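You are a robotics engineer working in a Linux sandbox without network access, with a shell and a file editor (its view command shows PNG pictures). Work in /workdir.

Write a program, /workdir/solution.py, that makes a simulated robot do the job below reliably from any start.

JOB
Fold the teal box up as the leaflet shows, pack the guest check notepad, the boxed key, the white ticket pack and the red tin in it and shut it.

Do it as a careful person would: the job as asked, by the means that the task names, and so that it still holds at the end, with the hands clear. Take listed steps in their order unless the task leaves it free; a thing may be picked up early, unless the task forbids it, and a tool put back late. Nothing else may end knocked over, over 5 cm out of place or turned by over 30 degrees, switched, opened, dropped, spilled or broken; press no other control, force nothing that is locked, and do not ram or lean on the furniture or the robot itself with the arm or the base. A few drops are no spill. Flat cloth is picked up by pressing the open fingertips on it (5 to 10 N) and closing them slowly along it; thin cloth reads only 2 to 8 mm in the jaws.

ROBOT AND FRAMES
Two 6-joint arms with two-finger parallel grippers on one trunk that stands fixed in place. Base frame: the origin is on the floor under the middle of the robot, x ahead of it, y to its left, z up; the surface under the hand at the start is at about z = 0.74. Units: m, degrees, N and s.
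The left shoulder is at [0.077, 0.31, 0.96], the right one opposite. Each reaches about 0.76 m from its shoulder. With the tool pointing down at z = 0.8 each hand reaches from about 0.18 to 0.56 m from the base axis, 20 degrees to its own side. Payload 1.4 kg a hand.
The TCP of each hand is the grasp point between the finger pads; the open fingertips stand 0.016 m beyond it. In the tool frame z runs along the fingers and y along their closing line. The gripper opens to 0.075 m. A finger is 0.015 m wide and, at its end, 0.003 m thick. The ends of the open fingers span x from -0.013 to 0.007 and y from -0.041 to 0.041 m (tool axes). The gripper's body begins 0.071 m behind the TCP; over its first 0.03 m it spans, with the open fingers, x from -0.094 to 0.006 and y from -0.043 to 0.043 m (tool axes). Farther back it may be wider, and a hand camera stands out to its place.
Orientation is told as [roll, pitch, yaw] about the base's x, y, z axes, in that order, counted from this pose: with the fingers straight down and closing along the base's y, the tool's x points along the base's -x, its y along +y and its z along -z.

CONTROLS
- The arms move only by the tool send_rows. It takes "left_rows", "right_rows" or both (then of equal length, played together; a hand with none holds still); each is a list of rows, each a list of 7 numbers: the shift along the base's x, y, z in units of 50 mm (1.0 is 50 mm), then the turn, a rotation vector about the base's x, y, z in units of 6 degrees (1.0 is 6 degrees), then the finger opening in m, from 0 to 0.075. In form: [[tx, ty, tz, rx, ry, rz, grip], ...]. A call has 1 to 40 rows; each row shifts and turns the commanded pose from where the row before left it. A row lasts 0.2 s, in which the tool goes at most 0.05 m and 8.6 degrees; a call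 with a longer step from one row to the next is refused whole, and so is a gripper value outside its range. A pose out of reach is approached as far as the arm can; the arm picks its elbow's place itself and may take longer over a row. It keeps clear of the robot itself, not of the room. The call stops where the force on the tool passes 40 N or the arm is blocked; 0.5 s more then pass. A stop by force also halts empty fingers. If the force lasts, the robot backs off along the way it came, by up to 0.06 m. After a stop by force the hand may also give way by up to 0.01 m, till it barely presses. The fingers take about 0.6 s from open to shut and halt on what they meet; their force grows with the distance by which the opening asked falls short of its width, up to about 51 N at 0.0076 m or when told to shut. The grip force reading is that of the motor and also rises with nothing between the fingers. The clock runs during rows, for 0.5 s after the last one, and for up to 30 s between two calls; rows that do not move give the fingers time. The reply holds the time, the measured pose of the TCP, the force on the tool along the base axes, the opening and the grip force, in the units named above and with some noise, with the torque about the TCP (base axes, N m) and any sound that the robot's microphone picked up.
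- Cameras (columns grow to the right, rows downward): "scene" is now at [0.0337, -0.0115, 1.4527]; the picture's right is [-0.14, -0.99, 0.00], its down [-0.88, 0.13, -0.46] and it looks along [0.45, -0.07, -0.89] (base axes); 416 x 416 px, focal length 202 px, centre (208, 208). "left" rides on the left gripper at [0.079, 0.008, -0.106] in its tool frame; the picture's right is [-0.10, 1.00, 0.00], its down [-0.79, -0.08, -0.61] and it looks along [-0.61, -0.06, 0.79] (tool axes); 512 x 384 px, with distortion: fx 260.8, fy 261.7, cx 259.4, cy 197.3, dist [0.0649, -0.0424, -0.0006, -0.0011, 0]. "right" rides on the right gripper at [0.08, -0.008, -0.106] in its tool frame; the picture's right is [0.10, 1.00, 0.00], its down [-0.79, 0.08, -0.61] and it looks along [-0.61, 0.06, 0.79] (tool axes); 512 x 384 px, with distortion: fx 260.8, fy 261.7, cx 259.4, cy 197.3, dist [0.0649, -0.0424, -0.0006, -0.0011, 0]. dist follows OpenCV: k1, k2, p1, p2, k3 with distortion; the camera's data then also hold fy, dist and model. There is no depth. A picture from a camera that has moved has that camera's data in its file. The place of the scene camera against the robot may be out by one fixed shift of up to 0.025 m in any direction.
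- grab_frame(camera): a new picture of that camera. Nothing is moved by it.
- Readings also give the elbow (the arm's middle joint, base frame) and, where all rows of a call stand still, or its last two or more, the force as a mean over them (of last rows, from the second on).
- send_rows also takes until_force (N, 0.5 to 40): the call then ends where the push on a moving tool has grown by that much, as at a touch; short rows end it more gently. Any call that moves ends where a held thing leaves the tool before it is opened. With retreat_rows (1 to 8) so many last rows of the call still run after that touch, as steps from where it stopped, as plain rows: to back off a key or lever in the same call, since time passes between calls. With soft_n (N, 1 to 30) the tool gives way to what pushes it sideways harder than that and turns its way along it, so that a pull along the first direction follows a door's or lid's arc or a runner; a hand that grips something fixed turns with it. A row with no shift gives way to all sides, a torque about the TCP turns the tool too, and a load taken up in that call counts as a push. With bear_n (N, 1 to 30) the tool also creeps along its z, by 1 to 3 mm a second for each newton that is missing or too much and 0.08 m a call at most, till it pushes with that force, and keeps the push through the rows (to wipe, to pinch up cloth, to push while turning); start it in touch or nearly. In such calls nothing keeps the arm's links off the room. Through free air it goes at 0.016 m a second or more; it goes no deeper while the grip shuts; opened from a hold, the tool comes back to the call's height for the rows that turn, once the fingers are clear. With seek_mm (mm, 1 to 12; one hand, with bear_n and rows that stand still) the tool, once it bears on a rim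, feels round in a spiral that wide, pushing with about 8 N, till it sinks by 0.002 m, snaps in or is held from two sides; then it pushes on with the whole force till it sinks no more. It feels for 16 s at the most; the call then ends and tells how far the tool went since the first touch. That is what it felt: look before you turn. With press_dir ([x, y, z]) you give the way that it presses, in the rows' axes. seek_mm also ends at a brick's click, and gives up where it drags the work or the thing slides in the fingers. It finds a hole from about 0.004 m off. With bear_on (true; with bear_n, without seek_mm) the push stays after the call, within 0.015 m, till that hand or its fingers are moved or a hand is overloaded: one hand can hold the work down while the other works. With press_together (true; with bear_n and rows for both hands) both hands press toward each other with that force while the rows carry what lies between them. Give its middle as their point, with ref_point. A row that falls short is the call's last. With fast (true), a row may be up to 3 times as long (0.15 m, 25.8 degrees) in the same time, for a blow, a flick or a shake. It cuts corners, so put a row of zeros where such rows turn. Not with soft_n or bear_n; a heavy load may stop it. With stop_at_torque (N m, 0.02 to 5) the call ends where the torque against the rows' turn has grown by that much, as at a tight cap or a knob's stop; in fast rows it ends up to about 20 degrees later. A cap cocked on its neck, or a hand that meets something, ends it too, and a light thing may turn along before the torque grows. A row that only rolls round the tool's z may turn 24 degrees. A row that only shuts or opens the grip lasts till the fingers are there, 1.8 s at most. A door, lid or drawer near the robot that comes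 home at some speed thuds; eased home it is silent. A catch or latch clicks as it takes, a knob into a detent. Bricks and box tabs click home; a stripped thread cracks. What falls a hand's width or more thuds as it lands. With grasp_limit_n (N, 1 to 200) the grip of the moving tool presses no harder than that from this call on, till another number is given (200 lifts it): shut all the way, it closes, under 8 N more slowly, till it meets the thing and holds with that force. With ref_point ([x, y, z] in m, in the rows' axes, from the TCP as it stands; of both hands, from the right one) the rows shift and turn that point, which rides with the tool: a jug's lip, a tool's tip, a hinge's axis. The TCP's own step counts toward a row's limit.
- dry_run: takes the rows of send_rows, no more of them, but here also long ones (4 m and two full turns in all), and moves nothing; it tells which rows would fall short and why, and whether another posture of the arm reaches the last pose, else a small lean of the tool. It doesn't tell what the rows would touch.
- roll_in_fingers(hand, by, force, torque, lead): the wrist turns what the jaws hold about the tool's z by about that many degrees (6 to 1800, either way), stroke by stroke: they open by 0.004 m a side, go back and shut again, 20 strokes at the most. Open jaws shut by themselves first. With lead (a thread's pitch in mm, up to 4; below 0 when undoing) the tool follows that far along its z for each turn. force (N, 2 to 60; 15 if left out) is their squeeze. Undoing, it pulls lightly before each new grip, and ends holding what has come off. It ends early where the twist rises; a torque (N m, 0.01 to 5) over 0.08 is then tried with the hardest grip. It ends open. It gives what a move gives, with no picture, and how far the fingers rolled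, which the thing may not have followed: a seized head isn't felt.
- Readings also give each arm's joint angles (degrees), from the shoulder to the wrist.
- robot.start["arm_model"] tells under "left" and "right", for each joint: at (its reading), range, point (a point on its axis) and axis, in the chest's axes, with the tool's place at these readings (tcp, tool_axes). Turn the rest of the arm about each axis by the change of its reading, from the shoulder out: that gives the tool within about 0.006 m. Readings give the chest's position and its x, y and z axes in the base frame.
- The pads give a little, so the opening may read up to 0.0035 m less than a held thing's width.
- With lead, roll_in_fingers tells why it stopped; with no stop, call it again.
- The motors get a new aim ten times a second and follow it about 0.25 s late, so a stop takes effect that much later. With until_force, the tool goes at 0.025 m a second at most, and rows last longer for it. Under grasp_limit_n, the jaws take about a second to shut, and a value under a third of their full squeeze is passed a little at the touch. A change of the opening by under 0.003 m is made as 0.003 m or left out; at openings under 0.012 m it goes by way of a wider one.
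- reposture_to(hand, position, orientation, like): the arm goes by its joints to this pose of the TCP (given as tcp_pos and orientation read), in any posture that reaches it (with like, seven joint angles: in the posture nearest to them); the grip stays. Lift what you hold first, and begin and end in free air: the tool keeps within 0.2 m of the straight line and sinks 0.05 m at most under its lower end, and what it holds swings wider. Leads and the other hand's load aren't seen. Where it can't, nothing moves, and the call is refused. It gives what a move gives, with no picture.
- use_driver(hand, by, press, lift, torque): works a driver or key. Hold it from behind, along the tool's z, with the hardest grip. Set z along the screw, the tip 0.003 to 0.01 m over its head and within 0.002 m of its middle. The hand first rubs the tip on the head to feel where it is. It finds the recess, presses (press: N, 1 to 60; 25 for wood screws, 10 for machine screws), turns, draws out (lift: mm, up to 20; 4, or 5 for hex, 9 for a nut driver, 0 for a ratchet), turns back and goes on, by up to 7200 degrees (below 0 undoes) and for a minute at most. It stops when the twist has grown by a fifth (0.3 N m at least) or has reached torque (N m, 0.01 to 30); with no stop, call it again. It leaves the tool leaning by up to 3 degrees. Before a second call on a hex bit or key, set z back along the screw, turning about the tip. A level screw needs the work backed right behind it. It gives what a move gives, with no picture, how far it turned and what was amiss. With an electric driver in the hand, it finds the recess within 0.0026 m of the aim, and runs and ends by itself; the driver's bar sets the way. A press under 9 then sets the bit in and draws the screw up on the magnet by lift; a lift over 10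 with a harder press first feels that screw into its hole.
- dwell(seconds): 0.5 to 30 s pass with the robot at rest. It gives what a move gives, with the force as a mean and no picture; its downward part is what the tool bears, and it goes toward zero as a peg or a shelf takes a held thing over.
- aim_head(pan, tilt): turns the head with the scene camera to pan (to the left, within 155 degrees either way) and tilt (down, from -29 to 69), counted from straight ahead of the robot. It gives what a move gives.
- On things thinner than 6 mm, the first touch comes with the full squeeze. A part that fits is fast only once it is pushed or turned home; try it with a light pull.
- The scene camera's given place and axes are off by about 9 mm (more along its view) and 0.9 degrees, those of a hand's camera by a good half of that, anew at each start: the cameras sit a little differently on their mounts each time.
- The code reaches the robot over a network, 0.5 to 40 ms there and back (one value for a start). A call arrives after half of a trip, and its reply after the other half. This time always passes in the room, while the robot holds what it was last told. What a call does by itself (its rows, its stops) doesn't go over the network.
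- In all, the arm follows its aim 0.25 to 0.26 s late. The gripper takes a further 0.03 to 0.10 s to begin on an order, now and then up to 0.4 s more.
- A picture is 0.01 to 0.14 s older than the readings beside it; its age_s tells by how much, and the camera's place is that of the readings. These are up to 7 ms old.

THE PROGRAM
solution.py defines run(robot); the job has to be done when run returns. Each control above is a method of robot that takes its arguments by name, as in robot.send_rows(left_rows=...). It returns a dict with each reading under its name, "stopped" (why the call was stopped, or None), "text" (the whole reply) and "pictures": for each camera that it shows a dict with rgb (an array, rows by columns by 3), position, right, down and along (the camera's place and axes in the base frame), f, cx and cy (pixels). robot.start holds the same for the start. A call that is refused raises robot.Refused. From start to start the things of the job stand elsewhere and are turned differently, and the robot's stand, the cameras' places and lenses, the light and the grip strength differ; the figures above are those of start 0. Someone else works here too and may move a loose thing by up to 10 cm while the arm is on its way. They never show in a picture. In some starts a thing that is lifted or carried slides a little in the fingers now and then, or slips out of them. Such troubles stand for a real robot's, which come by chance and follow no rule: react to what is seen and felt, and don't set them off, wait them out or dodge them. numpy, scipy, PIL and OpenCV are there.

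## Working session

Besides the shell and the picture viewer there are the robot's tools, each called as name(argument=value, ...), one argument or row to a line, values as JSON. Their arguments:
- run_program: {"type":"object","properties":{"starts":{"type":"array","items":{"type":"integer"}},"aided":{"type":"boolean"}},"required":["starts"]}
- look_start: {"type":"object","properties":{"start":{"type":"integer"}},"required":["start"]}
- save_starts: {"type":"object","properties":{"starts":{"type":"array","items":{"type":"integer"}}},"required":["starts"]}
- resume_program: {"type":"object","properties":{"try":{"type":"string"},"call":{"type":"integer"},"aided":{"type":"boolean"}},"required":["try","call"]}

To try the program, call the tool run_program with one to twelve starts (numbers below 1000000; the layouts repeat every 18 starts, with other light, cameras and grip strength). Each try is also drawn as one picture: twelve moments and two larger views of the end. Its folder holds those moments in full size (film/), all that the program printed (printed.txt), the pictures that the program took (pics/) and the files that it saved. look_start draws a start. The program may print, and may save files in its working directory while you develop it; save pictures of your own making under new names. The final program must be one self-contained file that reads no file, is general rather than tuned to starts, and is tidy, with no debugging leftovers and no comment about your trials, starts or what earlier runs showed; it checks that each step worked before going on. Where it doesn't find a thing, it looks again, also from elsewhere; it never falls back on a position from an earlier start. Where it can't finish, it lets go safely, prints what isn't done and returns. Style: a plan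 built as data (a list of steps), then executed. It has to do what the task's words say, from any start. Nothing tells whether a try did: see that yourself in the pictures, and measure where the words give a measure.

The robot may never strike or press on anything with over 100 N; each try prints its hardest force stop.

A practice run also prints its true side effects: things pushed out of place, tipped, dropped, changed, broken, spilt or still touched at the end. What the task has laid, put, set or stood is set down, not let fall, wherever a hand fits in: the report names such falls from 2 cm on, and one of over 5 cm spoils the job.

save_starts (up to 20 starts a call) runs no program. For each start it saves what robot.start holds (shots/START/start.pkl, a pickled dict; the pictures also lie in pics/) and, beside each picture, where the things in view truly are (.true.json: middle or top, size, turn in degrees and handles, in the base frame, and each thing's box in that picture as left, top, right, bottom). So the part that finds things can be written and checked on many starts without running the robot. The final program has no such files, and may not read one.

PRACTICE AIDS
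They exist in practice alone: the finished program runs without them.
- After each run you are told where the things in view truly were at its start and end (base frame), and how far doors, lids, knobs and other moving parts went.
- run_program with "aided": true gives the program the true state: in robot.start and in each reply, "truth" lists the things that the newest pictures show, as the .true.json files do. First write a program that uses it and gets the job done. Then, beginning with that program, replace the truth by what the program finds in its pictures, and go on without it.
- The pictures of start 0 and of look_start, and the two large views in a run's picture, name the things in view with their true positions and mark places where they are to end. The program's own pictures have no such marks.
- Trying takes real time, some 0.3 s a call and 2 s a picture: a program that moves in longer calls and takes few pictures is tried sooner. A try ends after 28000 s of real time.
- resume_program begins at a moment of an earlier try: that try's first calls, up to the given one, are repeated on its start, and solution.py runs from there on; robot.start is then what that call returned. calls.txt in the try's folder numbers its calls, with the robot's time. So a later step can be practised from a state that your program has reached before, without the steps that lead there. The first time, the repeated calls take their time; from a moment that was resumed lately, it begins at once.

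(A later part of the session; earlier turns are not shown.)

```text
truly, at the start (base frame, m): teal box middle [0.387, -0.188, 0.741], turned -18.0 degrees; guest check notepad middle [0.439, 0.121, 0.75], turned -90.0 degrees; teal box inside top [0.387, -0.186, 0.742], turned -18.0 degrees; boxed key middle [0.315, 0.125, 0.748], turned 63.0 degrees; white ticket pack middle [0.612, 0.144, 0.748], turned 91.0 degrees; red tin middle [0.598, 0.233, 0.748], turned 119.0 degrees; teal box left side middle [0.265, -0.147, 0.741], turned to 0.0 degrees (shut 90.0, open 0.0); teal box left back ear middle [0.297, -0.051, 0.741], turned to 0.0 degrees (shut 90.0, open 0.0); teal box back wall middle [0.419, -0.09, 0.741], turned to -0.0 degrees (shut 90.0, open 0.0); teal box left lid wing middle [0.338, 0.044, 0.741], turned to 0.0 degrees (shut 90.0, open 0.0); teal box lid flap middle [0.479, 0.093, 0.741], turned to -0.0 degrees (shut 90.0, open 0.0); teal box left front ear middle [0.233, -0.244, 0.741], turned to 0.0 degrees (shut 90.0, open 0.0); teal box front wall middle [0.355, -0.285, 0.741], turned to -0.0 degrees (shut 90.0, open 0.0); teal box lid middle [0.449, 0.003, 0.741], turned to -0.0 degrees (shut 90.0, open 0.0); teal box wall top middle [0.346, -0.313, 0.741], turned to -0.0 degrees (shut 90.0, open 0.0); teal box right side middle [0.509, -0.228, 0.741], turned to -0.0 degrees (shut 90.0, open 0.0)
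truly, at the end (base frame, m): red tin middle [0.38, -0.327, 0.766], turned 38.0 degrees; teal box left lid wing middle [0.3, -0.39, 0.772], turned to 94.3 degrees (shut 90.0, open 0.0); teal box left side middle [0.296, -0.395, 0.769], turned to 89.5 degrees (shut 90.0, open 0.0); teal box wall top middle [0.415, -0.429, 0.796], turned to 88.2 degrees (shut 90.0, open 0.0); teal box lid middle [0.389, -0.356, 0.793], turned to 94.1 degrees (shut 90.0, open 0.0); teal box inner wall middle [0.414, -0.427, 0.769], turned to 91.1 degrees (shut 90.0, open 0.0); teal box lid flap middle [0.413, -0.423, 0.767], turned to 85.8 degrees (shut 90.0, open 0.0); teal box front wall middle [0.416, -0.431, 0.769], turned to 89.5 degrees (shut 90.0, open 0.0); teal box back wall middle [0.366, -0.29, 0.769], turned to 87.9 degrees (shut 90.0, open 0.0); short divider middle [0.316, -0.625, 0.755], turned -90.0 degrees; short divider middle [0.35, -0.625, 0.755], turned -90.0 degrees; divider rest middle [0.35, -0.625, 0.746], turned -90.0 degrees; long divider middle [0.384, -0.625, 0.755], turned -90.0 degrees; teal box right side middle [0.487, -0.327, 0.769], turned to 89.5 degrees (shut 90.0, open 0.0); keepsake box lid middle [0.52, -0.608, 0.756], turned -90.0 degrees
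truly, parts that move: teal box left side turns from 90 (shut) to 0 (open) degrees: 0 at the start, 0 to 145.7 on the way, 89.5 at the end; teal box left back ear turns from 90 (shut) to 0 (open) degrees: 0 at the start, -17.9 to 152.8 on the way, 89 at the end; teal box back wall turns from 90 (shut) to 0 (open) degrees: -0 at the start, -0.9 to 90.4 on the way, 87.9 at the end; teal box left lid wing turns from 90 (shut) to 0 (open) degrees: 0 at the start, 0 to 158.8 on the way, 94.3 at the end; teal box lid flap turns from 90 (shut) to 0 (open) degrees: -0 at the start, -0.1 to 114.3 on the way, 85.8 at the end; teal box left front ear turns from 90 (shut) to 0 (open) degrees: 0 at the start, -4.5 to 152.4 on the way, 89.6 at the end; teal box front wall turns from 90 (shut) to 0 (open) degrees: -0 at the start, -0.2 to 90.6 on the way, 89.5 at the end; teal box lid turns from 90 (shut) to 0 (open) degrees: -0 at the start, -1.7 to 94.1 on the way, 94.1 at the end
done 697

start 3004: the program ran to its end; ended at 1230 s after 670 calls; force stops 1, the hardest at 40 N; side effects: none; picture: runs/102_start3004/film.png
truly, at the start (base frame, m): teal box middle [0.43, -0.277, 0.741], turned 15.0 degrees; guest check notepad middle [0.46, 0.153, 0.748], turned -28.0 degrees; teal box inside top [0.43, -0.276, 0.742], turned 15.0 degrees; boxed key middle [0.333, 0.161, 0.748], turned -73.0 degrees; white ticket pack middle [0.551, 0.19, 0.748], turned 160.0 degrees; red tin middle [0.67, 0.078, 0.748], turned 168.0 degrees; teal box left lid wing middle [0.263, -0.11, 0.741], turned to 0.0 degrees (shut 90.0, open 0.0); teal box lid middle [0.378, -0.083, 0.741], turned to 0.0 degrees (shut 90.0, open 0.0); teal box left back ear middle [0.28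, -0.212, 0.741], turned to 0.0 degrees (shut 90.0, open 0.0); teal box back wall middle [0.404, -0.178, 0.741], turned to -0.0 degrees (shut 90.0, open 0.0); teal box lid flap middle [0.354, 0.008, 0.741], turned to -0.0 degrees (shut 90.0, open 0.0); teal box left side middle [0.306, -0.31, 0.741], turned to 0.0 degrees (shut 90.0, open 0.0); teal box right lid wing middle [0.492, -0.049, 0.741], turned to 0.0 degrees (shut 90.0, open 0.0); teal box right back ear middle [0.528, -0.146, 0.741], turned to 0.0 degrees (shut 90.0, open 0.0); teal box right side middle [0.554, -0.244, 0.741], turned to 0.0 degrees (shut 90.0, open 0.0); teal box left front ear middle [0.332, -0.408, 0.741], turned to -0.0 degrees (shut 90.0, open 0.0)
truly, at the end (base frame, m): red tin middle [0.365, -0.368, 0.766], turned -172.0 degrees; teal box left lid wing middle [0.277, -0.42, 0.773], turned to 90.7 degrees (shut 90.0, open 0.0); teal box left side middle [0.274, -0.423, 0.769], turned to 89.5 degrees (shut 90.0, open 0.0); teal box lid middle [0.371, -0.396, 0.794], turned to 93.7 degrees (shut 90.0, open 0.0); teal box wall top middle [0.388, -0.472, 0.796], turned to 88.3 degrees (shut 90.0, open 0.0); teal box inner wall middle [0.388, -0.469, 0.769], turned to 90.9 degrees (shut 90.0, open 0.0); teal box front wall middle [0.389, -0.474, 0.769], turned to 89.5 degrees (shut 90.0, open 0.0); teal box back wall middle [0.356, -0.327, 0.769], turned to 87.9 degrees (shut 90.0, open 0.0); teal box right side middle [0.471, -0.379, 0.769], turned to 89.5 degrees (shut 90.0, open 0.0); short divider middle [0.316, -0.675, 0.755], turned -90.0 degrees; short divider middle [0.35, -0.675, 0.755], turned -90.0 degrees; divider rest middle [0.35, -0.675, 0.746], turned -90.0 degrees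; long divider middle [0.384, -0.675, 0.755], turned -90.0 degrees; keepsake box lid middle [0.52, -0.658, 0.756], turned -90.0 degrees
truly, parts that move: teal box left lid wing turns from 90 (shut) to 0 (open) degrees: 0 at the start, 0 to 154.1 on the way, 90.7 at the end; teal box lid turns from 90 (shut) to 0 (open) degrees: 0 at the start, -1.6 to 93.7 on the way, 93.7 at the end; teal box left back ear turns from 90 (shut) to 0 (open) degrees: 0 at the start, -13.8 to 152.3 on the way, 84 at the end; teal box back wall turns from 90 (shut) to 0 (open) degrees: -0 at the start, -0.7 to 90.4 on the way, 87.9 at the end; teal box lid flap turns from 90 (shut) to 0 (open) degrees: -0 at the start, -0 to 106.1 on the way, 86.2 at the end; teal box left side turns from 90 (shut) to 0 (open) degrees: 0 at the start, 0 to 145.1 on the way, 89.5 at the end; teal box right lid wing turns from 90 (shut) to 0 (open) degrees: 0 at the start, 0 to 158.8 on the way, 94.9 at the end; teal box right back ear turns from 90 (shut) to 0 (open) degrees: 0 at the start, -10.4 to 149.5 on the way, 87.4 at the end
done 670

start 3005: the program ran to its end; ended at 1110 s after 625 calls; force stops 1, the hardest at 40 N; side effects: none; picture: runs/102_start3005/film.png
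truly, at the start (base frame, m): teal box middle [0.402, -0.272, 0.741], turned 18.0 degrees; guest check notepad middle [0.433, 0.203, 0.748], turned -15.0 degrees; teal box inside top [0.402, -0.271, 0.742], turned 18.0 degrees; boxed key middle [0.321, 0.165, 0.748], turned -65.0 degrees; white ticket pack middle [0.567, 0.214, 0.748], turned -99.0 degrees; red tin middle [0.553, 0.074, 0.748], turned 68.0 degrees; teal box back wall middle [0.371, -0.175, 0.741], turned to -0.0 degrees (shut 90.0, open 0.0); teal box left back ear middle [0.249, -0.215, 0.741], turned to 0.0 degrees (shut 90.0, open 0.0); teal box lid middle [0.34, -0.081, 0.741], turned to -0.0 degrees (shut 90.0, open 0.0); teal box left side middle [0.28, -0.312, 0.741], turned to 0.0 degrees (shut 90.0, open 0.0); teal box left lid wing middle [0.226, -0.114, 0.741], turned to 0.0 degrees (shut 90.0, open 0.0); teal box right back ear middle [0.493, -0.136, 0.741], turned to 0.0 degrees (shut 90.0, open 0.0); teal box right side middle [0.524, -0.233, 0.741], turned to 0.0 degrees (shut 90.0, open 0.0); teal box right lid wing middle [0.452, -0.041, 0.741], turned to 0.0 degrees (shut 90.0, open 0.0); teal box front wall middle [0.433, -0.37, 0.741], turned to -0.0 degrees (shut 90.0, open 0.0); teal box lid flap middle [0.311, 0.008, 0.741], turned to -0.0 degrees (shut 90.0, open 0.0)
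truly, at the end (base frame, m): white ticket pack middle [0.439, -0.377, 0.766], turned 110.0 degrees; teal box left lid wing middle [0.343, -0.386, 0.773], turned to 91.7 degrees (shut 90.0, open 0.0); teal box left side middle [0.339, -0.387, 0.769], turned to 89.3 degrees (shut 90.0, open 0.0); teal box lid middle [0.433, -0.35, 0.795], turned to 91.1 degrees (shut 90.0, open 0.0); teal box wall top middle [0.458, -0.422, 0.796], turned to 86.4 degrees (shut 90.0, open 0.0); short divider middle [0.316, -0.625, 0.755], turned -90.0 degrees; teal box lid flap middle [0.457, -0.417, 0.77], turned to 89.1 degrees (shut 90.0, open 0.0); teal box inner wall middle [0.457, -0.419, 0.769], turned to 92.9 degrees (shut 90.0, open 0.0); short divider middle [0.35, -0.625, 0.755], turned -90.0 degrees; teal box front wall middle [0.459, -0.424, 0.769], turned to 89.5 degrees (shut 90.0, open 0.0); divider rest middle [0.35, -0.625, 0.746], turned -90.0 degrees; long divider middle [0.384, -0.625, 0.755], turned -90.0 degrees; teal box back wall middle [0.409, -0.283, 0.769], turned to 89.9 degrees (shut 90.0, open 0.0); teal box right lid wing middle [0.525, -0.321, 0.773], turned to 93.9 degrees (shut 90.0, open 0.0); teal box right side middle [0.53, -0.32, 0.769], turned to 89.3 degrees (shut 90.0, open 0.0); keepsake box lid middle [0.52, -0.608, 0.756], turned -90.0 degrees
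truly, parts that move: teal box back wall turns from 90 (shut) to 0 (open) degrees: -0 at the start, -0.3 to 90.4 on the way, 89.9 at the end; teal box left back ear turns from 90 (shut) to 0 (open) degrees: 0 at the start, -20.8 to 152.8 on the way, 88.7 at the end; teal box lid turns from 90 (shut) to 0 (open) degrees: -0 at the start, -1.7 to 91.1 on the way, 91.1 at the end; teal box left side turns from 90 (shut) to 0 (open) degrees: 0 at the start, 0 to 146.6 on the way, 89.3 at the end; teal box left lid wing turns from 90 (shut) to 0 (open) degrees: 0 at the start, 0 to 163.1 on the way, 91.7 at the end; teal box right back ear turns from 90 (shut) to 0 (open) degrees: 0 at the start, -8.6 to 148.8 on the way, 83.1 at the end; teal box right side turns from 90 (shut) to 0 (open) degrees: 0 at the start, 0 to 142 on the way, 89.3 at the end; teal box right lid wing turns from 90 (shut) to 0 (open) degrees: 0 at the start, 0 to 159 on the way, 93.9 at the end
done 625

start 3006: the program ran to its end; ended at 1180 s after 665 calls; force stops 0; side effects: none; picture: runs/102_start3006/film.png
truly, at the start (base frame, m): teal box middle [0.442, -0.293, 0.741], turned -3.0 degrees; guest check notepad middle [0.525, 0.176, 0.748], turned 109.0 degrees; teal box inside top [0.442, -0.292, 0.742], turned -3.0 degrees; boxed key middle [0.41, 0.143, 0.748], turned -101.0 degrees; white ticket pack middle [0.635, 0.149, 0.748], turned 20.0 degrees; red tin middle [0.408, 0.257, 0.748], turned 173.0 degrees; teal box left lid wing middle [0.332, -0.084, 0.741], turned to 0.0 degrees (shut 90.0, open 0.0); teal box left back ear middle [0.318, -0.186, 0.741], turned to 0.0 degrees (shut 90.0, open 0.0); teal box lid middle [0.451, -0.093, 0.741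], turned to 0.0 degrees (shut 90.0, open 0.0); teal box back wall middle [0.446, -0.191, 0.741], turned to -0.0 degrees (shut 90.0, open 0.0); teal box left side middle [0.313, -0.288, 0.741], turned to 0.0 degrees (shut 90.0, open 0.0); teal box lid flap middle [0.455, 0.001, 0.741], turned to -0.0 degrees (shut 90.0, open 0.0); teal box right lid wing middle [0.57, -0.095, 0.741], turned to 0.0 degrees (shut 90.0, open 0.0); teal box left front ear middle [0.309, -0.389, 0.741], turned to -0.0 degrees (shut 90.0, open 0.0); teal box right back ear middle [0.575, -0.198, 0.741], turned to 0.0 degrees (shut 90.0, open 0.0); teal box front wall middle [0.437, -0.396, 0.741], turned to -0.0 degrees (shut 90.0, open 0.0)
truly, at the end (base frame, m): red tin middle [0.409, -0.326, 0.766], turned -115.0 degrees; teal box left lid wing middle [0.337, -0.395, 0.773], turned to 92.6 degrees (shut 90.0, open 0.0); teal box left side middle [0.334, -0.399, 0.769], turned to 89.5 degrees (shut 90.0, open 0.0); teal box lid middle [0.422, -0.351, 0.794], turned to 93.5 degrees (shut 90.0, open 0.0); teal box wall top middle [0.456, -0.421, 0.796], turned to 86.9 degrees (shut 90.0, open 0.0); teal box lid flap middle [0.454, -0.415, 0.769], turned to 86.4 degrees (shut 90.0, open 0.0); teal box inner wall middle [0.455, -0.418, 0.769], turned to 92.3 degrees (shut 90.0, open 0.0); teal box front wall middle [0.457, -0.423, 0.769], turned to 89.5 degrees (shut 90.0, open 0.0); teal box back wall middle [0.392, -0.287, 0.769], turned to 87.9 degrees (shut 90.0, open 0.0); short divider middle [0.366, -0.625, 0.755], turned -90.0 degrees; short divider middle [0.4, -0.625, 0.755], turned -90.0 degrees; divider rest middle [0.4, -0.625, 0.746], turned -90.0 degrees; long divider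 middle [0.434, -0.625, 0.755], turned -90.0 degrees; teal box right back ear middle [0.458, -0.259, 0.769], turned to 89.6 degrees (shut 90.0, open 0.0); teal box right side middle [0.516, -0.312, 0.769], turned to 89.5 degrees (shut 90.0, open 0.0); keepsake box lid middle [0.57, -0.608, 0.756], turned -90.0 degrees
truly, parts that move: teal box left lid wing turns from 90 (shut) to 0 (open) degrees: 0 at the start, 0 to 156.2 on the way, 92.6 at the end; teal box left back ear turns from 90 (shut) to 0 (open) degrees: 0 at the start, -8.9 to 152.4 on the way, 88.8 at the end; teal box lid turns from 90 (shut) to 0 (open) degrees: 0 at the start, -1.3 to 93.5 on the way, 93.5 at the end; teal box back wall turns from 90 (shut) to 0 (open) degrees: -0 at the start, -0.6 to 90.4 on the way, 87.9 at the end; teal box left side turns from 90 (shut) to 0 (open) degrees: 0 at the start, 0 to 142.6 on the way, 89.5 at the end; teal box lid flap turns from 90 (shut) to 0 (open) degrees: -0 at the start, -0 to 111.4 on the way, 86.4 at the end; teal box right lid wing turns from 90 (shut) to 0 (open) degrees: 0 at the start, 0 to 161.7 on the way, 96.5 at the end; teal box left front ear turns from 90 (shut) to 0 (open) degrees: -0 at the start, -8.9 to 152.2 on the way, 89.6 at the end
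done 665

start 3007: the program ran to its end; ended at 1303 s after 751 calls; force stops 0; side effects: order box lid is still touched; order box flap is still touched; picture: runs/102_start3007/film.png
truly, at the start (base frame, m): teal box middle [0.343, -0.285, 0.741], turned 16.0 degrees; guest check notepad middle [0.361, 0.087, 0.749], turned -176.0 degrees; teal box inside top [0.342, -0.284, 0.742], turned 16.0 degrees; boxed key middle [0.237, 0.056, 0.75], turned -81.0 degrees; white ticket pack middle [0.497, 0.046, 0.748], turned 26.0 degrees; red tin middle [0.491, -0.046, 0.748], turned -142.0 degrees; teal box back wall middle [0.314, -0.187, 0.741], turned to -0.0 degrees (shut 90.0, open 0.0); teal box lid flap middle [0.26, -0.001, 0.741], turned to -0.0 degrees (shut 90.0, open 0.0); teal box left back ear middle [0.191, -0.223, 0.741], turned to 0.0 degrees (shut 90.0, open 0.0); teal box right back ear middle [0.437, -0.152, 0.741], turned to 0.0 degrees (shut 90.0, open 0.0); teal box lid middle [0.287, -0.092, 0.741], turned to -0.0 degrees (shut 90.0, open 0.0); teal box left side middle [0.219, -0.321, 0.741], turned to -0.0 degrees (shut 90.0, open 0.0); teal box right side middle [0.466, -0.249, 0.741], turned to 0.0 degrees (shut 90.0, open 0.0); teal box front wall middle [0.371, -0.383, 0.741], turned to -0.0 degrees (shut 90.0, open 0.0); teal box left lid wing middle [0.171, -0.122, 0.741], turned to 0.0 degrees (shut 90.0, open 0.0); teal box right lid wing middle [0.4, -0.055, 0.741], turned to 0.0 degrees (shut 90.0, open 0.0)
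truly, at the end (base frame, m): teal box middle [0.413, -0.459, 0.741], turned 25.0 degrees; guest check notepad middle [0.399, -0.426, 0.75], turned 114.0 degrees; boxed key middle [0.461, -0.472, 0.778], turned 24.0 degrees; white ticket pack middle [0.38, -0.507, 0.76], turned -66.0 degrees; teal box lid flap middle [0.41, -0.451, 0.911], turned to 73.9 degrees (shut 90.0, open 0.0); teal box lid middle [0.386, -0.4, 0.854], turned to 53.1 degrees (shut 90.0, open 0.0); teal box left lid wing middle [0.308, -0.46, 0.847], turned to 94.8 degrees (shut 90.0, open 0.0); teal box right lid wing middle [0.481, -0.378, 0.847], turned to 94.1 degrees (shut 90.0, open 0.0); teal box wall top middle [0.445, -0.524, 0.796], turned to 88.4 degrees (shut 90.0, open 0.0); teal box back wall middle [0.376, -0.381, 0.766], turned to 64.8 degrees (shut 90.0, open 0.0); teal box inner wall middle [0.443, -0.522, 0.769], turned to 90.9 degrees (shut 90.0, open 0.0); teal box left side middle [0.322, -0.502, 0.769], turned to 89.1 degrees (shut 90.0, open 0.0); keepsake box lid middle [0.47, -0.708, 0.756], turned -90.0 degrees; long divider middle [0.334, -0.725, 0.755], turned -90.0 degrees; leaflet middle [0.692, -0.209, 0.873], turned -92.0 degrees
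truly, parts that move: teal box back wall turns from 90 (shut) to 0 (open) degrees: -0 at the start, -2.1 to 90.4 on the way, 64.8 at the end; teal box lid flap turns from 90 (shut) to 0 (open) degrees: -0 at the start, -0.1 to 119.6 on the way, 73.9 at the end; teal box left back ear turns from 90 (shut) to 0 (open) degrees: 0 at the start, -9.9 to 152 on the way, 88.7 at the end; teal box right back ear turns from 90 (shut) to 0 (open) degrees: 0 at the start, -20.3 to 146.4 on the way, 86.7 at the end; teal box lid turns from 90 (shut) to 0 (open) degrees: -0 at the start, -1.5 to 81.7 on the way, 53.1 at the end; teal box left side turns from 90 (shut) to 0 (open) degrees: -0 at the start, -0 to 142.7 on the way, 89.1 at the end; teal box right side turns from 90 (shut) to 0 (open) degrees: 0 at the start, 0 to 146.5 on the way, 89.1 at the end; teal box front wall turns from 90 (shut) to 0 (open) degrees: -0 at the start, -0.4 to 90.5 on the way, 89.5 at the end
716 Trying again: the lid did not stay shut.
721 Trying again: the box does not look as it should.
730 Trying again: the lid did not come up with the finger.
751 STOPPED in step 17 the box does not look as it should

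start 3008: the program ran to its end; ended at 1259 s after 707 calls; force stops 2, the hardest at 40 N; side effects: none; picture: runs/102_start3008/film.png
truly, at the start (base frame, m): teal box middle [0.429, -0.271, 0.741], turned 21.0 degrees; guest check notepad middle [0.491, 0.124, 0.748], turned 7.0 degrees; teal box inside top [0.428, -0.27, 0.742], turned 21.0 degrees; boxed key middle [0.373, 0.098, 0.749], turned 131.0 degrees; white ticket pack middle [0.574, 0.023, 0.748], turned 139.0 degrees; red tin middle [0.671, 0.031, 0.748], turned -118.0 degrees; teal box left lid wing middle [0.246, -0.121, 0.741], turned to -0.0 degrees (shut 90.0, open 0.0); teal box lid middle [0.358, -0.083, 0.741], turned to -0.0 degrees (shut 90.0, open 0.0); teal box left back ear middle [0.273, -0.221, 0.741], turned to 0.0 degrees (shut 90.0, open 0.0); teal box back wall middle [0.393, -0.175, 0.741], turned to -0.0 degrees (shut 90.0, open 0.0); teal box lid flap middle [0.325, 0.006, 0.741], turned to -0.0 degrees (shut 90.0, open 0.0); teal box right lid wing middle [0.468, -0.038, 0.741], turned to 0.0 degrees (shut 90.0, open 0.0); teal box left side middle [0.308, -0.316, 0.741], turned to -0.0 degrees (shut 90.0, open 0.0); teal box right back ear middle [0.513, -0.131, 0.741], turned to 0.0 degrees (shut 90.0, open 0.0); teal box right side middle [0.549, -0.226, 0.741], turned to 0.0 degrees (shut 90.0, open 0.0); teal box left front ear middle [0.344, -0.411, 0.741], turned to -0.0 degrees (shut 90.0, open 0.0)
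truly, at the end (base frame, m): red tin middle [0.413, -0.322, 0.766], turned -94.0 degrees; teal box left lid wing middle [0.327, -0.383, 0.773], turned to 93.9 degrees (shut 90.0, open 0.0); teal box left side middle [0.323, -0.387, 0.769], turned to 89.5 degrees (shut 90.0, open 0.0); teal box wall top middle [0.44, -0.429, 0.796], turned to 86.9 degrees (shut 90.0, open 0.0); teal box lid middle [0.419, -0.354, 0.794], turned to 93.5 degrees (shut 90.0, open 0.0); teal box inner wall middle [0.439, -0.426, 0.769], turned to 92.4 degrees (shut 90.0, open 0.0); teal box front wall middle [0.441, -0.431, 0.769], turned to 89.5 degrees (shut 90.0, open 0.0); teal box back wall middle [0.4, -0.287, 0.769], turned to 87.9 degrees (shut 90.0, open 0.0); short divider middle [0.366, -0.675, 0.755], turned -90.0 degrees; short divider middle [0.4, -0.675, 0.755], turned -90.0 degrees; divider rest middle [0.4, -0.675, 0.746], turned -90.0 degrees; teal box right side middle [0.518, -0.331, 0.769], turned to 89.5 degrees (shut 90.0, open 0.0); long divider middle [0.434, -0.675, 0.755], turned -90.0 degrees
truly, parts that move: teal box left lid wing turns from 90 (shut) to 0 (open) degrees: -0 at the start, -0 to 158.1 on the way, 93.9 at the end; teal box lid turns from 90 (shut) to 0 (open) degrees: -0 at the start, -1.3 to 93.5 on the way, 93.5 at the end; teal box left back ear turns from 90 (shut) to 0 (open) degrees: 0 at the start, -11.4 to 152.2 on the way, 88.6 at the end; teal box back wall turns from 90 (shut) to 0 (open) degrees: -0 at the start, -0.7 to 90.4 on the way, 87.9 at the end; teal box lid flap turns from 90 (shut) to 0 (open) degrees: -0 at the start, -0.1 to 110.4 on the way, 86.4 at the end; teal box right lid wing turns from 90 (shut) to 0 (open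) degrees: 0 at the start, 0 to 160.1 on the way, 95.7 at the end; teal box left side turns from 90 (shut) to 0 (open) degrees: -0 at the start, -0 to 143.4 on the way, 89.5 at the end; teal box right back ear turns from 90 (shut) to 0 (open) degrees: 0 at the start, -11 to 148.1 on the way, 90 at the end
done 707

start 3009: the program ran to its end; ended at 1225 s after 681 calls; force stops 0; side effects: none; picture: runs/102_start3009/film.png
truly, at the start (base frame, m): teal box middle [0.401, -0.252, 0.741], turned 6.0 degrees; guest check notepad middle [0.553, 0.141, 0.748], turned -83.0 degrees; teal box inside top [0.401, -0.251, 0.742], turned 6.0 degrees; boxed key middle [0.367, 0.183, 0.748], turned -108.0 degrees; white ticket pack middle [0.571, 0.24, 0.748], turned 32.0 degrees; red tin middle [0.51, 0.055, 0.748], turned -13.0 degrees; teal box left lid wing middle [0.26, -0.062, 0.741], turned to 0.0 degrees (shut 90.0, open 0.0); teal box left back ear middle [0.262, -0.165, 0.741], turned to 0.0 degrees (shut 90.0, open 0.0); teal box lid middle [0.379, -0.052, 0.741], turned to 0.0 degrees (shut 90.0, open 0.0); teal box back wall middle [0.39, -0.15, 0.741], turned to -0.0 degrees (shut 90.0, open 0.0); teal box left side middle [0.273, -0.266, 0.741], turned to 0.0 degrees (shut 90.0, open 0.0); teal box lid flap middle [0.369, 0.042, 0.741], turned to -0.0 degrees (shut 90.0, open 0.0); teal box right lid wing middle [0.497, -0.036, 0.741], turned to 0.0 degrees (shut 90.0, open 0.0); teal box right back ear middle [0.517, -0.137, 0.741], turned to 0.0 degrees (shut 90.0, open 0.0); teal box right side middle [0.529, -0.238, 0.741], turned to 0.0 degrees (shut 90.0, open 0.0); teal box left front ear middle [0.284, -0.367, 0.741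], turned to -0.0 degrees (shut 90.0, open 0.0)
truly, at the end (base frame, m): white ticket pack middle [0.344, -0.399, 0.766], turned -88.0 degrees; red tin middle [0.344, -0.337, 0.766], turned -2.0 degrees; teal box wall top middle [0.346, -0.448, 0.796], turned to 87.9 degrees (shut 90.0, open 0.0); teal box left lid wing middle [0.248, -0.377, 0.772], turned to 96.7 degrees (shut 90.0, open 0.0); teal box left side middle [0.242, -0.38, 0.769], turned to 89.5 degrees (shut 90.0, open 0.0); teal box lid middle [0.343, -0.37, 0.793], turned to 94.1 degrees (shut 90.0, open 0.0); teal box inner wall middle [0.346, -0.445, 0.769], turned to 91.3 degrees (shut 90.0, open 0.0); teal box front wall middle [0.346, -0.45, 0.769], turned to 89.5 degrees (shut 90.0, open 0.0); teal box lid flap middle [0.346, -0.442, 0.767], turned to 85.9 degrees (shut 90.0, open 0.0); teal box back wall middle [0.34, -0.3, 0.769], turned to 87.9 degrees (shut 90.0, open 0.0); short divider middle [0.266, -0.625, 0.755], turned -90.0 degrees; short divider middle [0.3, -0.625, 0.755], turned -90.0 degrees; long divider middle [0.334, -0.625, 0.755], turned -90.0 degrees; divider rest middle [0.3, -0.625, 0.746], turned -90.0 degrees; teal box right side middle [0.444, -0.371, 0.769], turned to 89.5 degrees (shut 90.0, open 0.0); keepsake box lid middle [0.47, -0.608, 0.756], turned -90.0 degrees
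truly, parts that move: teal box left lid wing turns from 90 (shut) to 0 (open) degrees: 0 at the start, 0 to 162.6 on the way, 96.7 at the end; teal box left back ear turns from 90 (shut) to 0 (open) degrees: 0 at the start, -12 to 152.5 on the way, 88.7 at the end; teal box lid turns from 90 (shut) to 0 (open) degrees: 0 at the start, -1.6 to 94.1 on the way, 94.1 at the end; teal box back wall turns from 90 (shut) to 0 (open) degrees: -0 at the start, -0.9 to 90.4 on the way, 87.9 at the end; teal box left side turns from 90 (shut) to 0 (open) degrees: 0 at the start, 0 to 143.7 on the way, 89.5 at the end; teal box lid flap turns from 90 (shut) to 0 (open) degrees: -0 at the start, -0.1 to 107.1 on the way, 85.9 at the end; teal box right lid wing turns from 90 (shut) to 0 (open) degrees: 0 at the start, 0 to 158.8 on the way, 94.9 at the end; teal box right back ear turns from 90 (shut) to 0 (open) degrees: 0 at the start, -14.4 to 143.3 on the way, 83.3 at the end
done 681

start 3010: the program ran to its end; ended at 1149 s after 637 calls; force stops 0; side effects: none; picture: runs/102_start3010/film.png
truly, at the start (base frame, m): teal box middle [0.395, -0.255, 0.741], turned -18.0 degrees; guest check notepad middle [0.473, 0.194, 0.748], turned 6.0 degrees; teal box inside top [0.395, -0.254, 0.742], turned -18.0 degrees; boxed key middle [0.368, 0.236, 0.748], turned 102.0 degrees; white ticket pack middle [0.542, 0.299, 0.748], turned -84.0 degrees; red tin middle [0.565, 0.092, 0.748], turned -35.0 degrees; teal box left back ear middle [0.304, -0.119, 0.741], turned to 0.0 degrees (shut 90.0, open 0.0); teal box left lid wing middle [0.345, -0.024, 0.741], turned to 0.0 degrees (shut 90.0, open 0.0); teal box back wall middle [0.426, -0.158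, 0.741], turned to -0.0 degrees (shut 90.0, open 0.0); teal box lid middle [0.457, -0.064, 0.741], turned to 0.0 degrees (shut 90.0, open 0.0); teal box left side middle [0.272, -0.215, 0.741], turned to 0.0 degrees (shut 90.0, open 0.0); teal box lid flap middle [0.486, 0.026, 0.741], turned to -0.0 degrees (shut 90.0, open 0.0); teal box right lid wing middle [0.571, -0.098, 0.741], turned to 0.0 degrees (shut 90.0, open 0.0); teal box left front ear middle [0.241, -0.312, 0.741], turned to -0.0 degrees (shut 90.0, open 0.0); teal box right back ear middle [0.548, -0.198, 0.741], turned to 0.0 degrees (shut 90.0, open 0.0); teal box front wall middle [0.363, -0.352, 0.741], turned to -0.0 degrees (shut 90.0, open 0.0)
truly, at the end (base frame, m): red tin middle [0.409, -0.26, 0.766], turned -79.0 degrees; teal box left lid wing middle [0.338, -0.337, 0.773], turned to 91.3 degrees (shut 90.0, open 0.0); teal box left side middle [0.336, -0.341, 0.769], turned to 89.4 degrees (shut 90.0, open 0.0); short divider middle [0.316, -0.575, 0.755], turned -90.0 degrees; short divider middle [0.35, -0.575, 0.755], turned -90.0 degrees; divider rest middle [0.35, -0.575, 0.746], turned -90.0 degrees; long divider middle [0.384, -0.575, 0.755], turned -90.0 degrees; teal box wall top middle [0.459, -0.356, 0.796], turned to 86.4 degrees (shut 90.0, open 0.0); teal box lid middle [0.422, -0.287, 0.795], turned to 93.1 degrees (shut 90.0, open 0.0); teal box lid flap middle [0.456, -0.35, 0.77], turned to 86.8 degrees (shut 90.0, open 0.0); teal box inner wall middle [0.458, -0.353, 0.769], turned to 92.9 degrees (shut 90.0, open 0.0); teal box front wall middle [0.461, -0.358, 0.769], turned to 89.5 degrees (shut 90.0, open 0.0); teal box back wall middle [0.388, -0.226, 0.769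], turned to 87.9 degrees (shut 90.0, open 0.0); keepsake box lid middle [0.52, -0.558, 0.756], turned -90.0 degrees; teal box right back ear middle [0.452, -0.194, 0.769], turned to 89.6 degrees (shut 90.0, open 0.0); teal box right side middle [0.513, -0.243, 0.769], turned to 89.4 degrees (shut 90.0, open 0.0)
truly, parts that move: teal box left back ear turns from 90 (shut) to 0 (open) degrees: 0 at the start, -27.7 to 152.8 on the way, 88.9 at the end; teal box left lid wing turns from 90 (shut) to 0 (open) degrees: 0 at the start, 0 to 155.7 on the way, 91.3 at the end; teal box back wall turns from 90 (shut) to 0 (open) degrees: -0 at the start, -0.9 to 90.4 on the way, 87.9 at the end; teal box lid turns from 90 (shut) to 0 (open) degrees: 0 at the start, -1 to 93.1 on the way, 93.1 at the end; teal box left side turns from 90 (shut) to 0 (open) degrees: 0 at the start, 0 to 149.3 on the way, 89.4 at the end; teal box lid flap turns from 90 (shut) to 0 (open) degrees: -0 at the start, -0.1 to 105 on the way, 86.8 at the end; teal box right lid wing turns from 90 (shut) to 0 (open) degrees: 0 at the start, 0 to 158.1 on the way, 94.5 at the end; teal box left front ear turns from 90 (shut) to 0 (open) degrees: -0 at the start, -27.7 to 152 on the way, 89.6 at the end
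done 637

start 3011: the program ran to its end; ended at 1336 s after 748 calls; force stops 1, the hardest at 40 N; side effects: none; picture: runs/102_start3011/film.png
truly, at the start (base frame, m): teal box middle [0.424, -0.185, 0.741], turned -167.0 degrees; guest check notepad middle [0.521, 0.139, 0.748], turned -79.0 degrees; teal box inside top [0.424, -0.186, 0.742], turned -167.0 degrees; boxed key middle [0.365, 0.148, 0.748], turned 172.0 degrees; white ticket pack middle [0.651, 0.155, 0.748], turned 156.0 degrees; red tin middle [0.628, 0.068, 0.748], turned -110.0 degrees; teal box right front ear middle [0.276, -0.116, 0.741], turned to -0.0 degrees (shut 90.0, open 0.0); teal box right side middle [0.299, -0.214, 0.741], turned to 0.0 degrees (shut 90.0, open 0.0); teal box front wall middle [0.4, -0.085, 0.741], turned to -0.0 degrees (shut 90.0, open 0.0); teal box wall top middle [0.393, -0.056, 0.741], turned to -0.0 degrees (shut 90.0, open 0.0); teal box inner wall middle [0.387, -0.028, 0.741], turned to -0.0 degrees (shut 90.0, open 0.0); teal box right back ear middle [0.322, -0.313, 0.741], turned to 0.0 degrees (shut 90.0, open 0.0); teal box back wall middle [0.447, -0.284, 0.741], turned to -0.0 degrees (shut 90.0, open 0.0); teal box left front ear middle [0.525, -0.057, 0.741], turned to -0.0 degrees (shut 90.0, open 0.0); teal box left side middle [0.549, -0.155, 0.741], turned to 0.0 degrees (shut 90.0, open 0.0); teal box right lid wing middle [0.355, -0.411, 0.741], turned to 0.0 degrees (shut 90.0, open 0.0)
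truly, at the end (base frame, m): red tin middle [0.425, -0.301, 0.766], turned -77.0 degrees; teal box left lid wing middle [0.347, -0.367, 0.775], turned to 95.2 degrees (shut 90.0, open 0.0); teal box left side middle [0.342, -0.371, 0.769], turned to 89.3 degrees (shut 90.0, open 0.0); teal box wall top middle [0.462, -0.404, 0.796], turned to 88.2 degrees (shut 90.0, open 0.0); teal box lid middle [0.435, -0.331, 0.796], turned to 92.2 degrees (shut 90.0, open 0.0); teal box lid flap middle [0.46, -0.398, 0.772], turned to 87.7 degrees (shut 90.0, open 0.0); teal box inner wall middle [0.461, -0.402, 0.769], turned to 91.0 degrees (shut 90.0, open 0.0); teal box front wall middle [0.463, -0.406, 0.769], turned to 89.5 degrees (shut 90.0, open 0.0); short divider middle [0.366, -0.625, 0.755], turned -90.0 degrees; short divider middle [0.4, -0.625, 0.755], turned -90.0 degrees; teal box back wall middle [0.411, -0.265, 0.769], turned to 87.8 degrees (shut 90.0, open 0.0); divider rest middle [0.4, -0.625, 0.746], turned -90.0 degrees; long divider middle [0.434, -0.625, 0.755], turned -90.0 degrees; teal box right side middle [0.532, -0.301, 0.769], turned to 89.3 degrees (shut 90.0, open 0.0); keepsake box lid middle [0.57, -0.613, 0.756], turned -88.0 degrees
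truly, parts that move: teal box right front ear turns from 90 (shut) to 0 (open) degrees: -0 at the start, -40.8 to 147.1 on the way, 89.6 at the end; teal box right side turns from 90 (shut) to 0 (open) degrees: 0 at the start, 0 to 152.9 on the way, 89.3 at the end; teal box front wall turns from 90 (shut) to 0 (open) degrees: -0 at the start, -0.4 to 90.5 on the way, 89.5 at the end; teal box wall top turns from 90 (shut) to 0 (open) degrees: -0 at the start, -0 to 89.6 on the way, 88.2 at the end; teal box inner wall turns from 90 (shut) to 0 (open) degrees: -0 at the start, -0.2 to 130.5 on the way, 91 at the end; teal box right back ear turns from 90 (shut) to 0 (open) degrees: 0 at the start, -40.7 to 145.5 on the way, 85.2 at the end; teal box back wall turns from 90 (shut) to 0 (open) degrees: -0 at the start, -0.8 to 90.4 on the way, 87.8 at the end; teal box left front ear turns from 90 (shut) to 0 (open) degrees: -0 at the start, -12.8 to 152 on the way, 89.6 at the end
579 Trying again: an arm was stopped on its way: stopped in row 33 (right hand): the force on the tool passed its limit at 40 N (the readings are from after the stop); the commanded pose is now the measured one.
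done 748
```

```bash
cd /workdir && ls runs | tail -15 && grep -n "STEP\|FAILED\|! stop\|held\|spot\|stowed\|off" runs/102_start3007/dev.txt | tail -80
```

```text
100_start1118
100_start1123
101_start1106
102_start3000
102_start3001
102_start3002
102_start3003
102_start3004
102_start3005
102_start3006
102_start3007
102_start3008
102_start3009
102_start3010
102_start3011
1:#0 STEP 0 find the box t=0
2:#36 STEP 1 find the things t=74
3:#37   spot guest check notepad scene (0.364,0.090,94) 1.53 
4:#38   spot boxed key scene (0.235,0.061,98) 1.06 
5:#39   spot white ticket pack scene (0.499,0.046,116) 1.52 
6:#40   spot red tin scene (0.489,-0.045,-8) 1.51 
7:#41 STEP 2 fold up one side t=74
8:#42   spot boxed key scene (0.235,0.061,98) 1.06 
10:#44   spot boxed key left (0.235,0.057,98) 0.98 
11:#54   spot boxed key left (0.492,0.140,0) 1.12 
24:#94    side+ held [-24  33 -24  33] lean 31.0 gap 0.9 55.1 F [-1  0  7] -0.04 
31:#116 STEP 3 turn the box so that its lid is on the left t=197
32:#116 STEP 4 fold up the other side t=197
49:#163    side- held [-23  34 -22  35] lean 31.0 gap 0.9 54.3 F [2 0 6] -0.05 
56:#185 STEP 5 loosen the inner wall t=302
64:#210    inner held [-1 42  0 42] lean -0.8 gap 0.9 50.5 F [0 0 7] 0.09 
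66:#215 STEP 6 turn in the ears t=345
85:#270 STEP 7 fold up the front wall and roll the inner wall over the ears t=474
99:#309   ! stop ['roll_inner', 'fold_front', 'carry_out'] stopped in row 2 (right hand): the held thing left the tool; the commanded pose is now the measured one []
111:#329 STEP 8 fold up the first wing t=571
113:#332   spot red tin scene (0.489,-0.045,-8) 1.51 
115:#334   spot red tin right (0.492,-0.049,-8) 1.65 
116:#345   spot red tin right (0.294,0.110,-8) 1.60 
133:#396    wing- held [-20  29 -19  30] lean 31.2 gap 0.9 54.7 F [ 1 -2  6] -0.07 
140:#419 STEP 9 fold up the second wing t=723
157:#468    wing+ held [-21  29 -21  30] lean 30.8 gap 0.9 54.9 F [-1  0  7] -0.04 
164:#491 STEP 10 fold up the flap t=840
176:#528    flap held [-11  32 -10  32] lean 15.0 gap 0.9 54.7 F [0 0 7] 0.01 
179:#534 STEP 11 fold up the back wall t=909
196:#568 STEP 12 lay the box ready t=970
197:#568 STEP 13 pack the guest check notepad t=970
199:#571   spot guest check notepad scene (0.364,0.090,94) 1.55 
201:#573   spot guest check notepad right (0.360,0.093,94) 1.54 
203:#586   spot guest check notepad right (0.478,-0.231,22) 0.30 (0.371,-0.365,16) 1.53 
204:#586 STEP 14 pack the boxed key t=999
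206:#589   spot boxed key scene (0.496,0.138,2) 1.66 
208:#591   spot boxed key left (0.490,0.141,0) 1.35 
209:#601   spot boxed key left (0.314,0.019,0) 1.37 
211:#604   spot boxed key right (0.314,0.018,0) 1.53 
213:#611   held boxed key 0.04 0.7
214:#617   spot boxed key right (0.470,-0.398,16) 0.86 (0.440,-0.406,16) 1.31 
215:#619   spot boxed key scene (0.477,-0.425,-4) 1.15 (0.467,-0.423,176) 1.46 
218:#622   spot boxed key right (0.488,-0.385,20) 0.83 (0.468,-0.392,22) 1.05 
219:#624   spot boxed key scene (0.478,-0.427,-2) 0.50 (0.459,-0.425,-2) 1.42 
221:#625 STEP 15 pack the white ticket pack t=1061
223:#627   spot white ticket pack scene (0.499,0.046,116) 1.52 
225:#629   spot white ticket pack left (0.495,0.046,116) 1.37 
226:#639   spot white ticket pack left (0.260,0.013,90) 1.46 
228:#642   spot white ticket pack right (0.262,0.019,90) 1.42 
230:#655   spot white ticket pack right (0.337,-0.556,110) 0.27 (0.350,-0.433,14) 1.29 
231:#655 STEP 16 pack the red tin t=1115
233:#658   spot red tin scene (0.292,0.111,-8) 1.48 
235:#660   spot red tin right (0.294,0.111,-8) 1.67 
237:#673   spot red tin right (0.250,-0.489,-8) 0.20 (0.371,-0.366,-8) 1.31 
238:#673 STEP 17 shut the lid t=1142
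254:#693   ! stop ['follow', 'tuck', 'shut'] stopped in row 4 (right hand): the held thing left the tool; the commanded pose is now the measured one []
263:#703   ! stop ['follow', 'tuck', 'shut'] stopped in row 4 (right hand): the held thing left the tool; the commanded pose is now the measured one []
269:#716 FAILED the lid did not stay shut
283:#721 FAILED the box does not look as it should
300:#730 FAILED the lid did not come up with the finger
321:#751 FAILED the box does not look as it should
```

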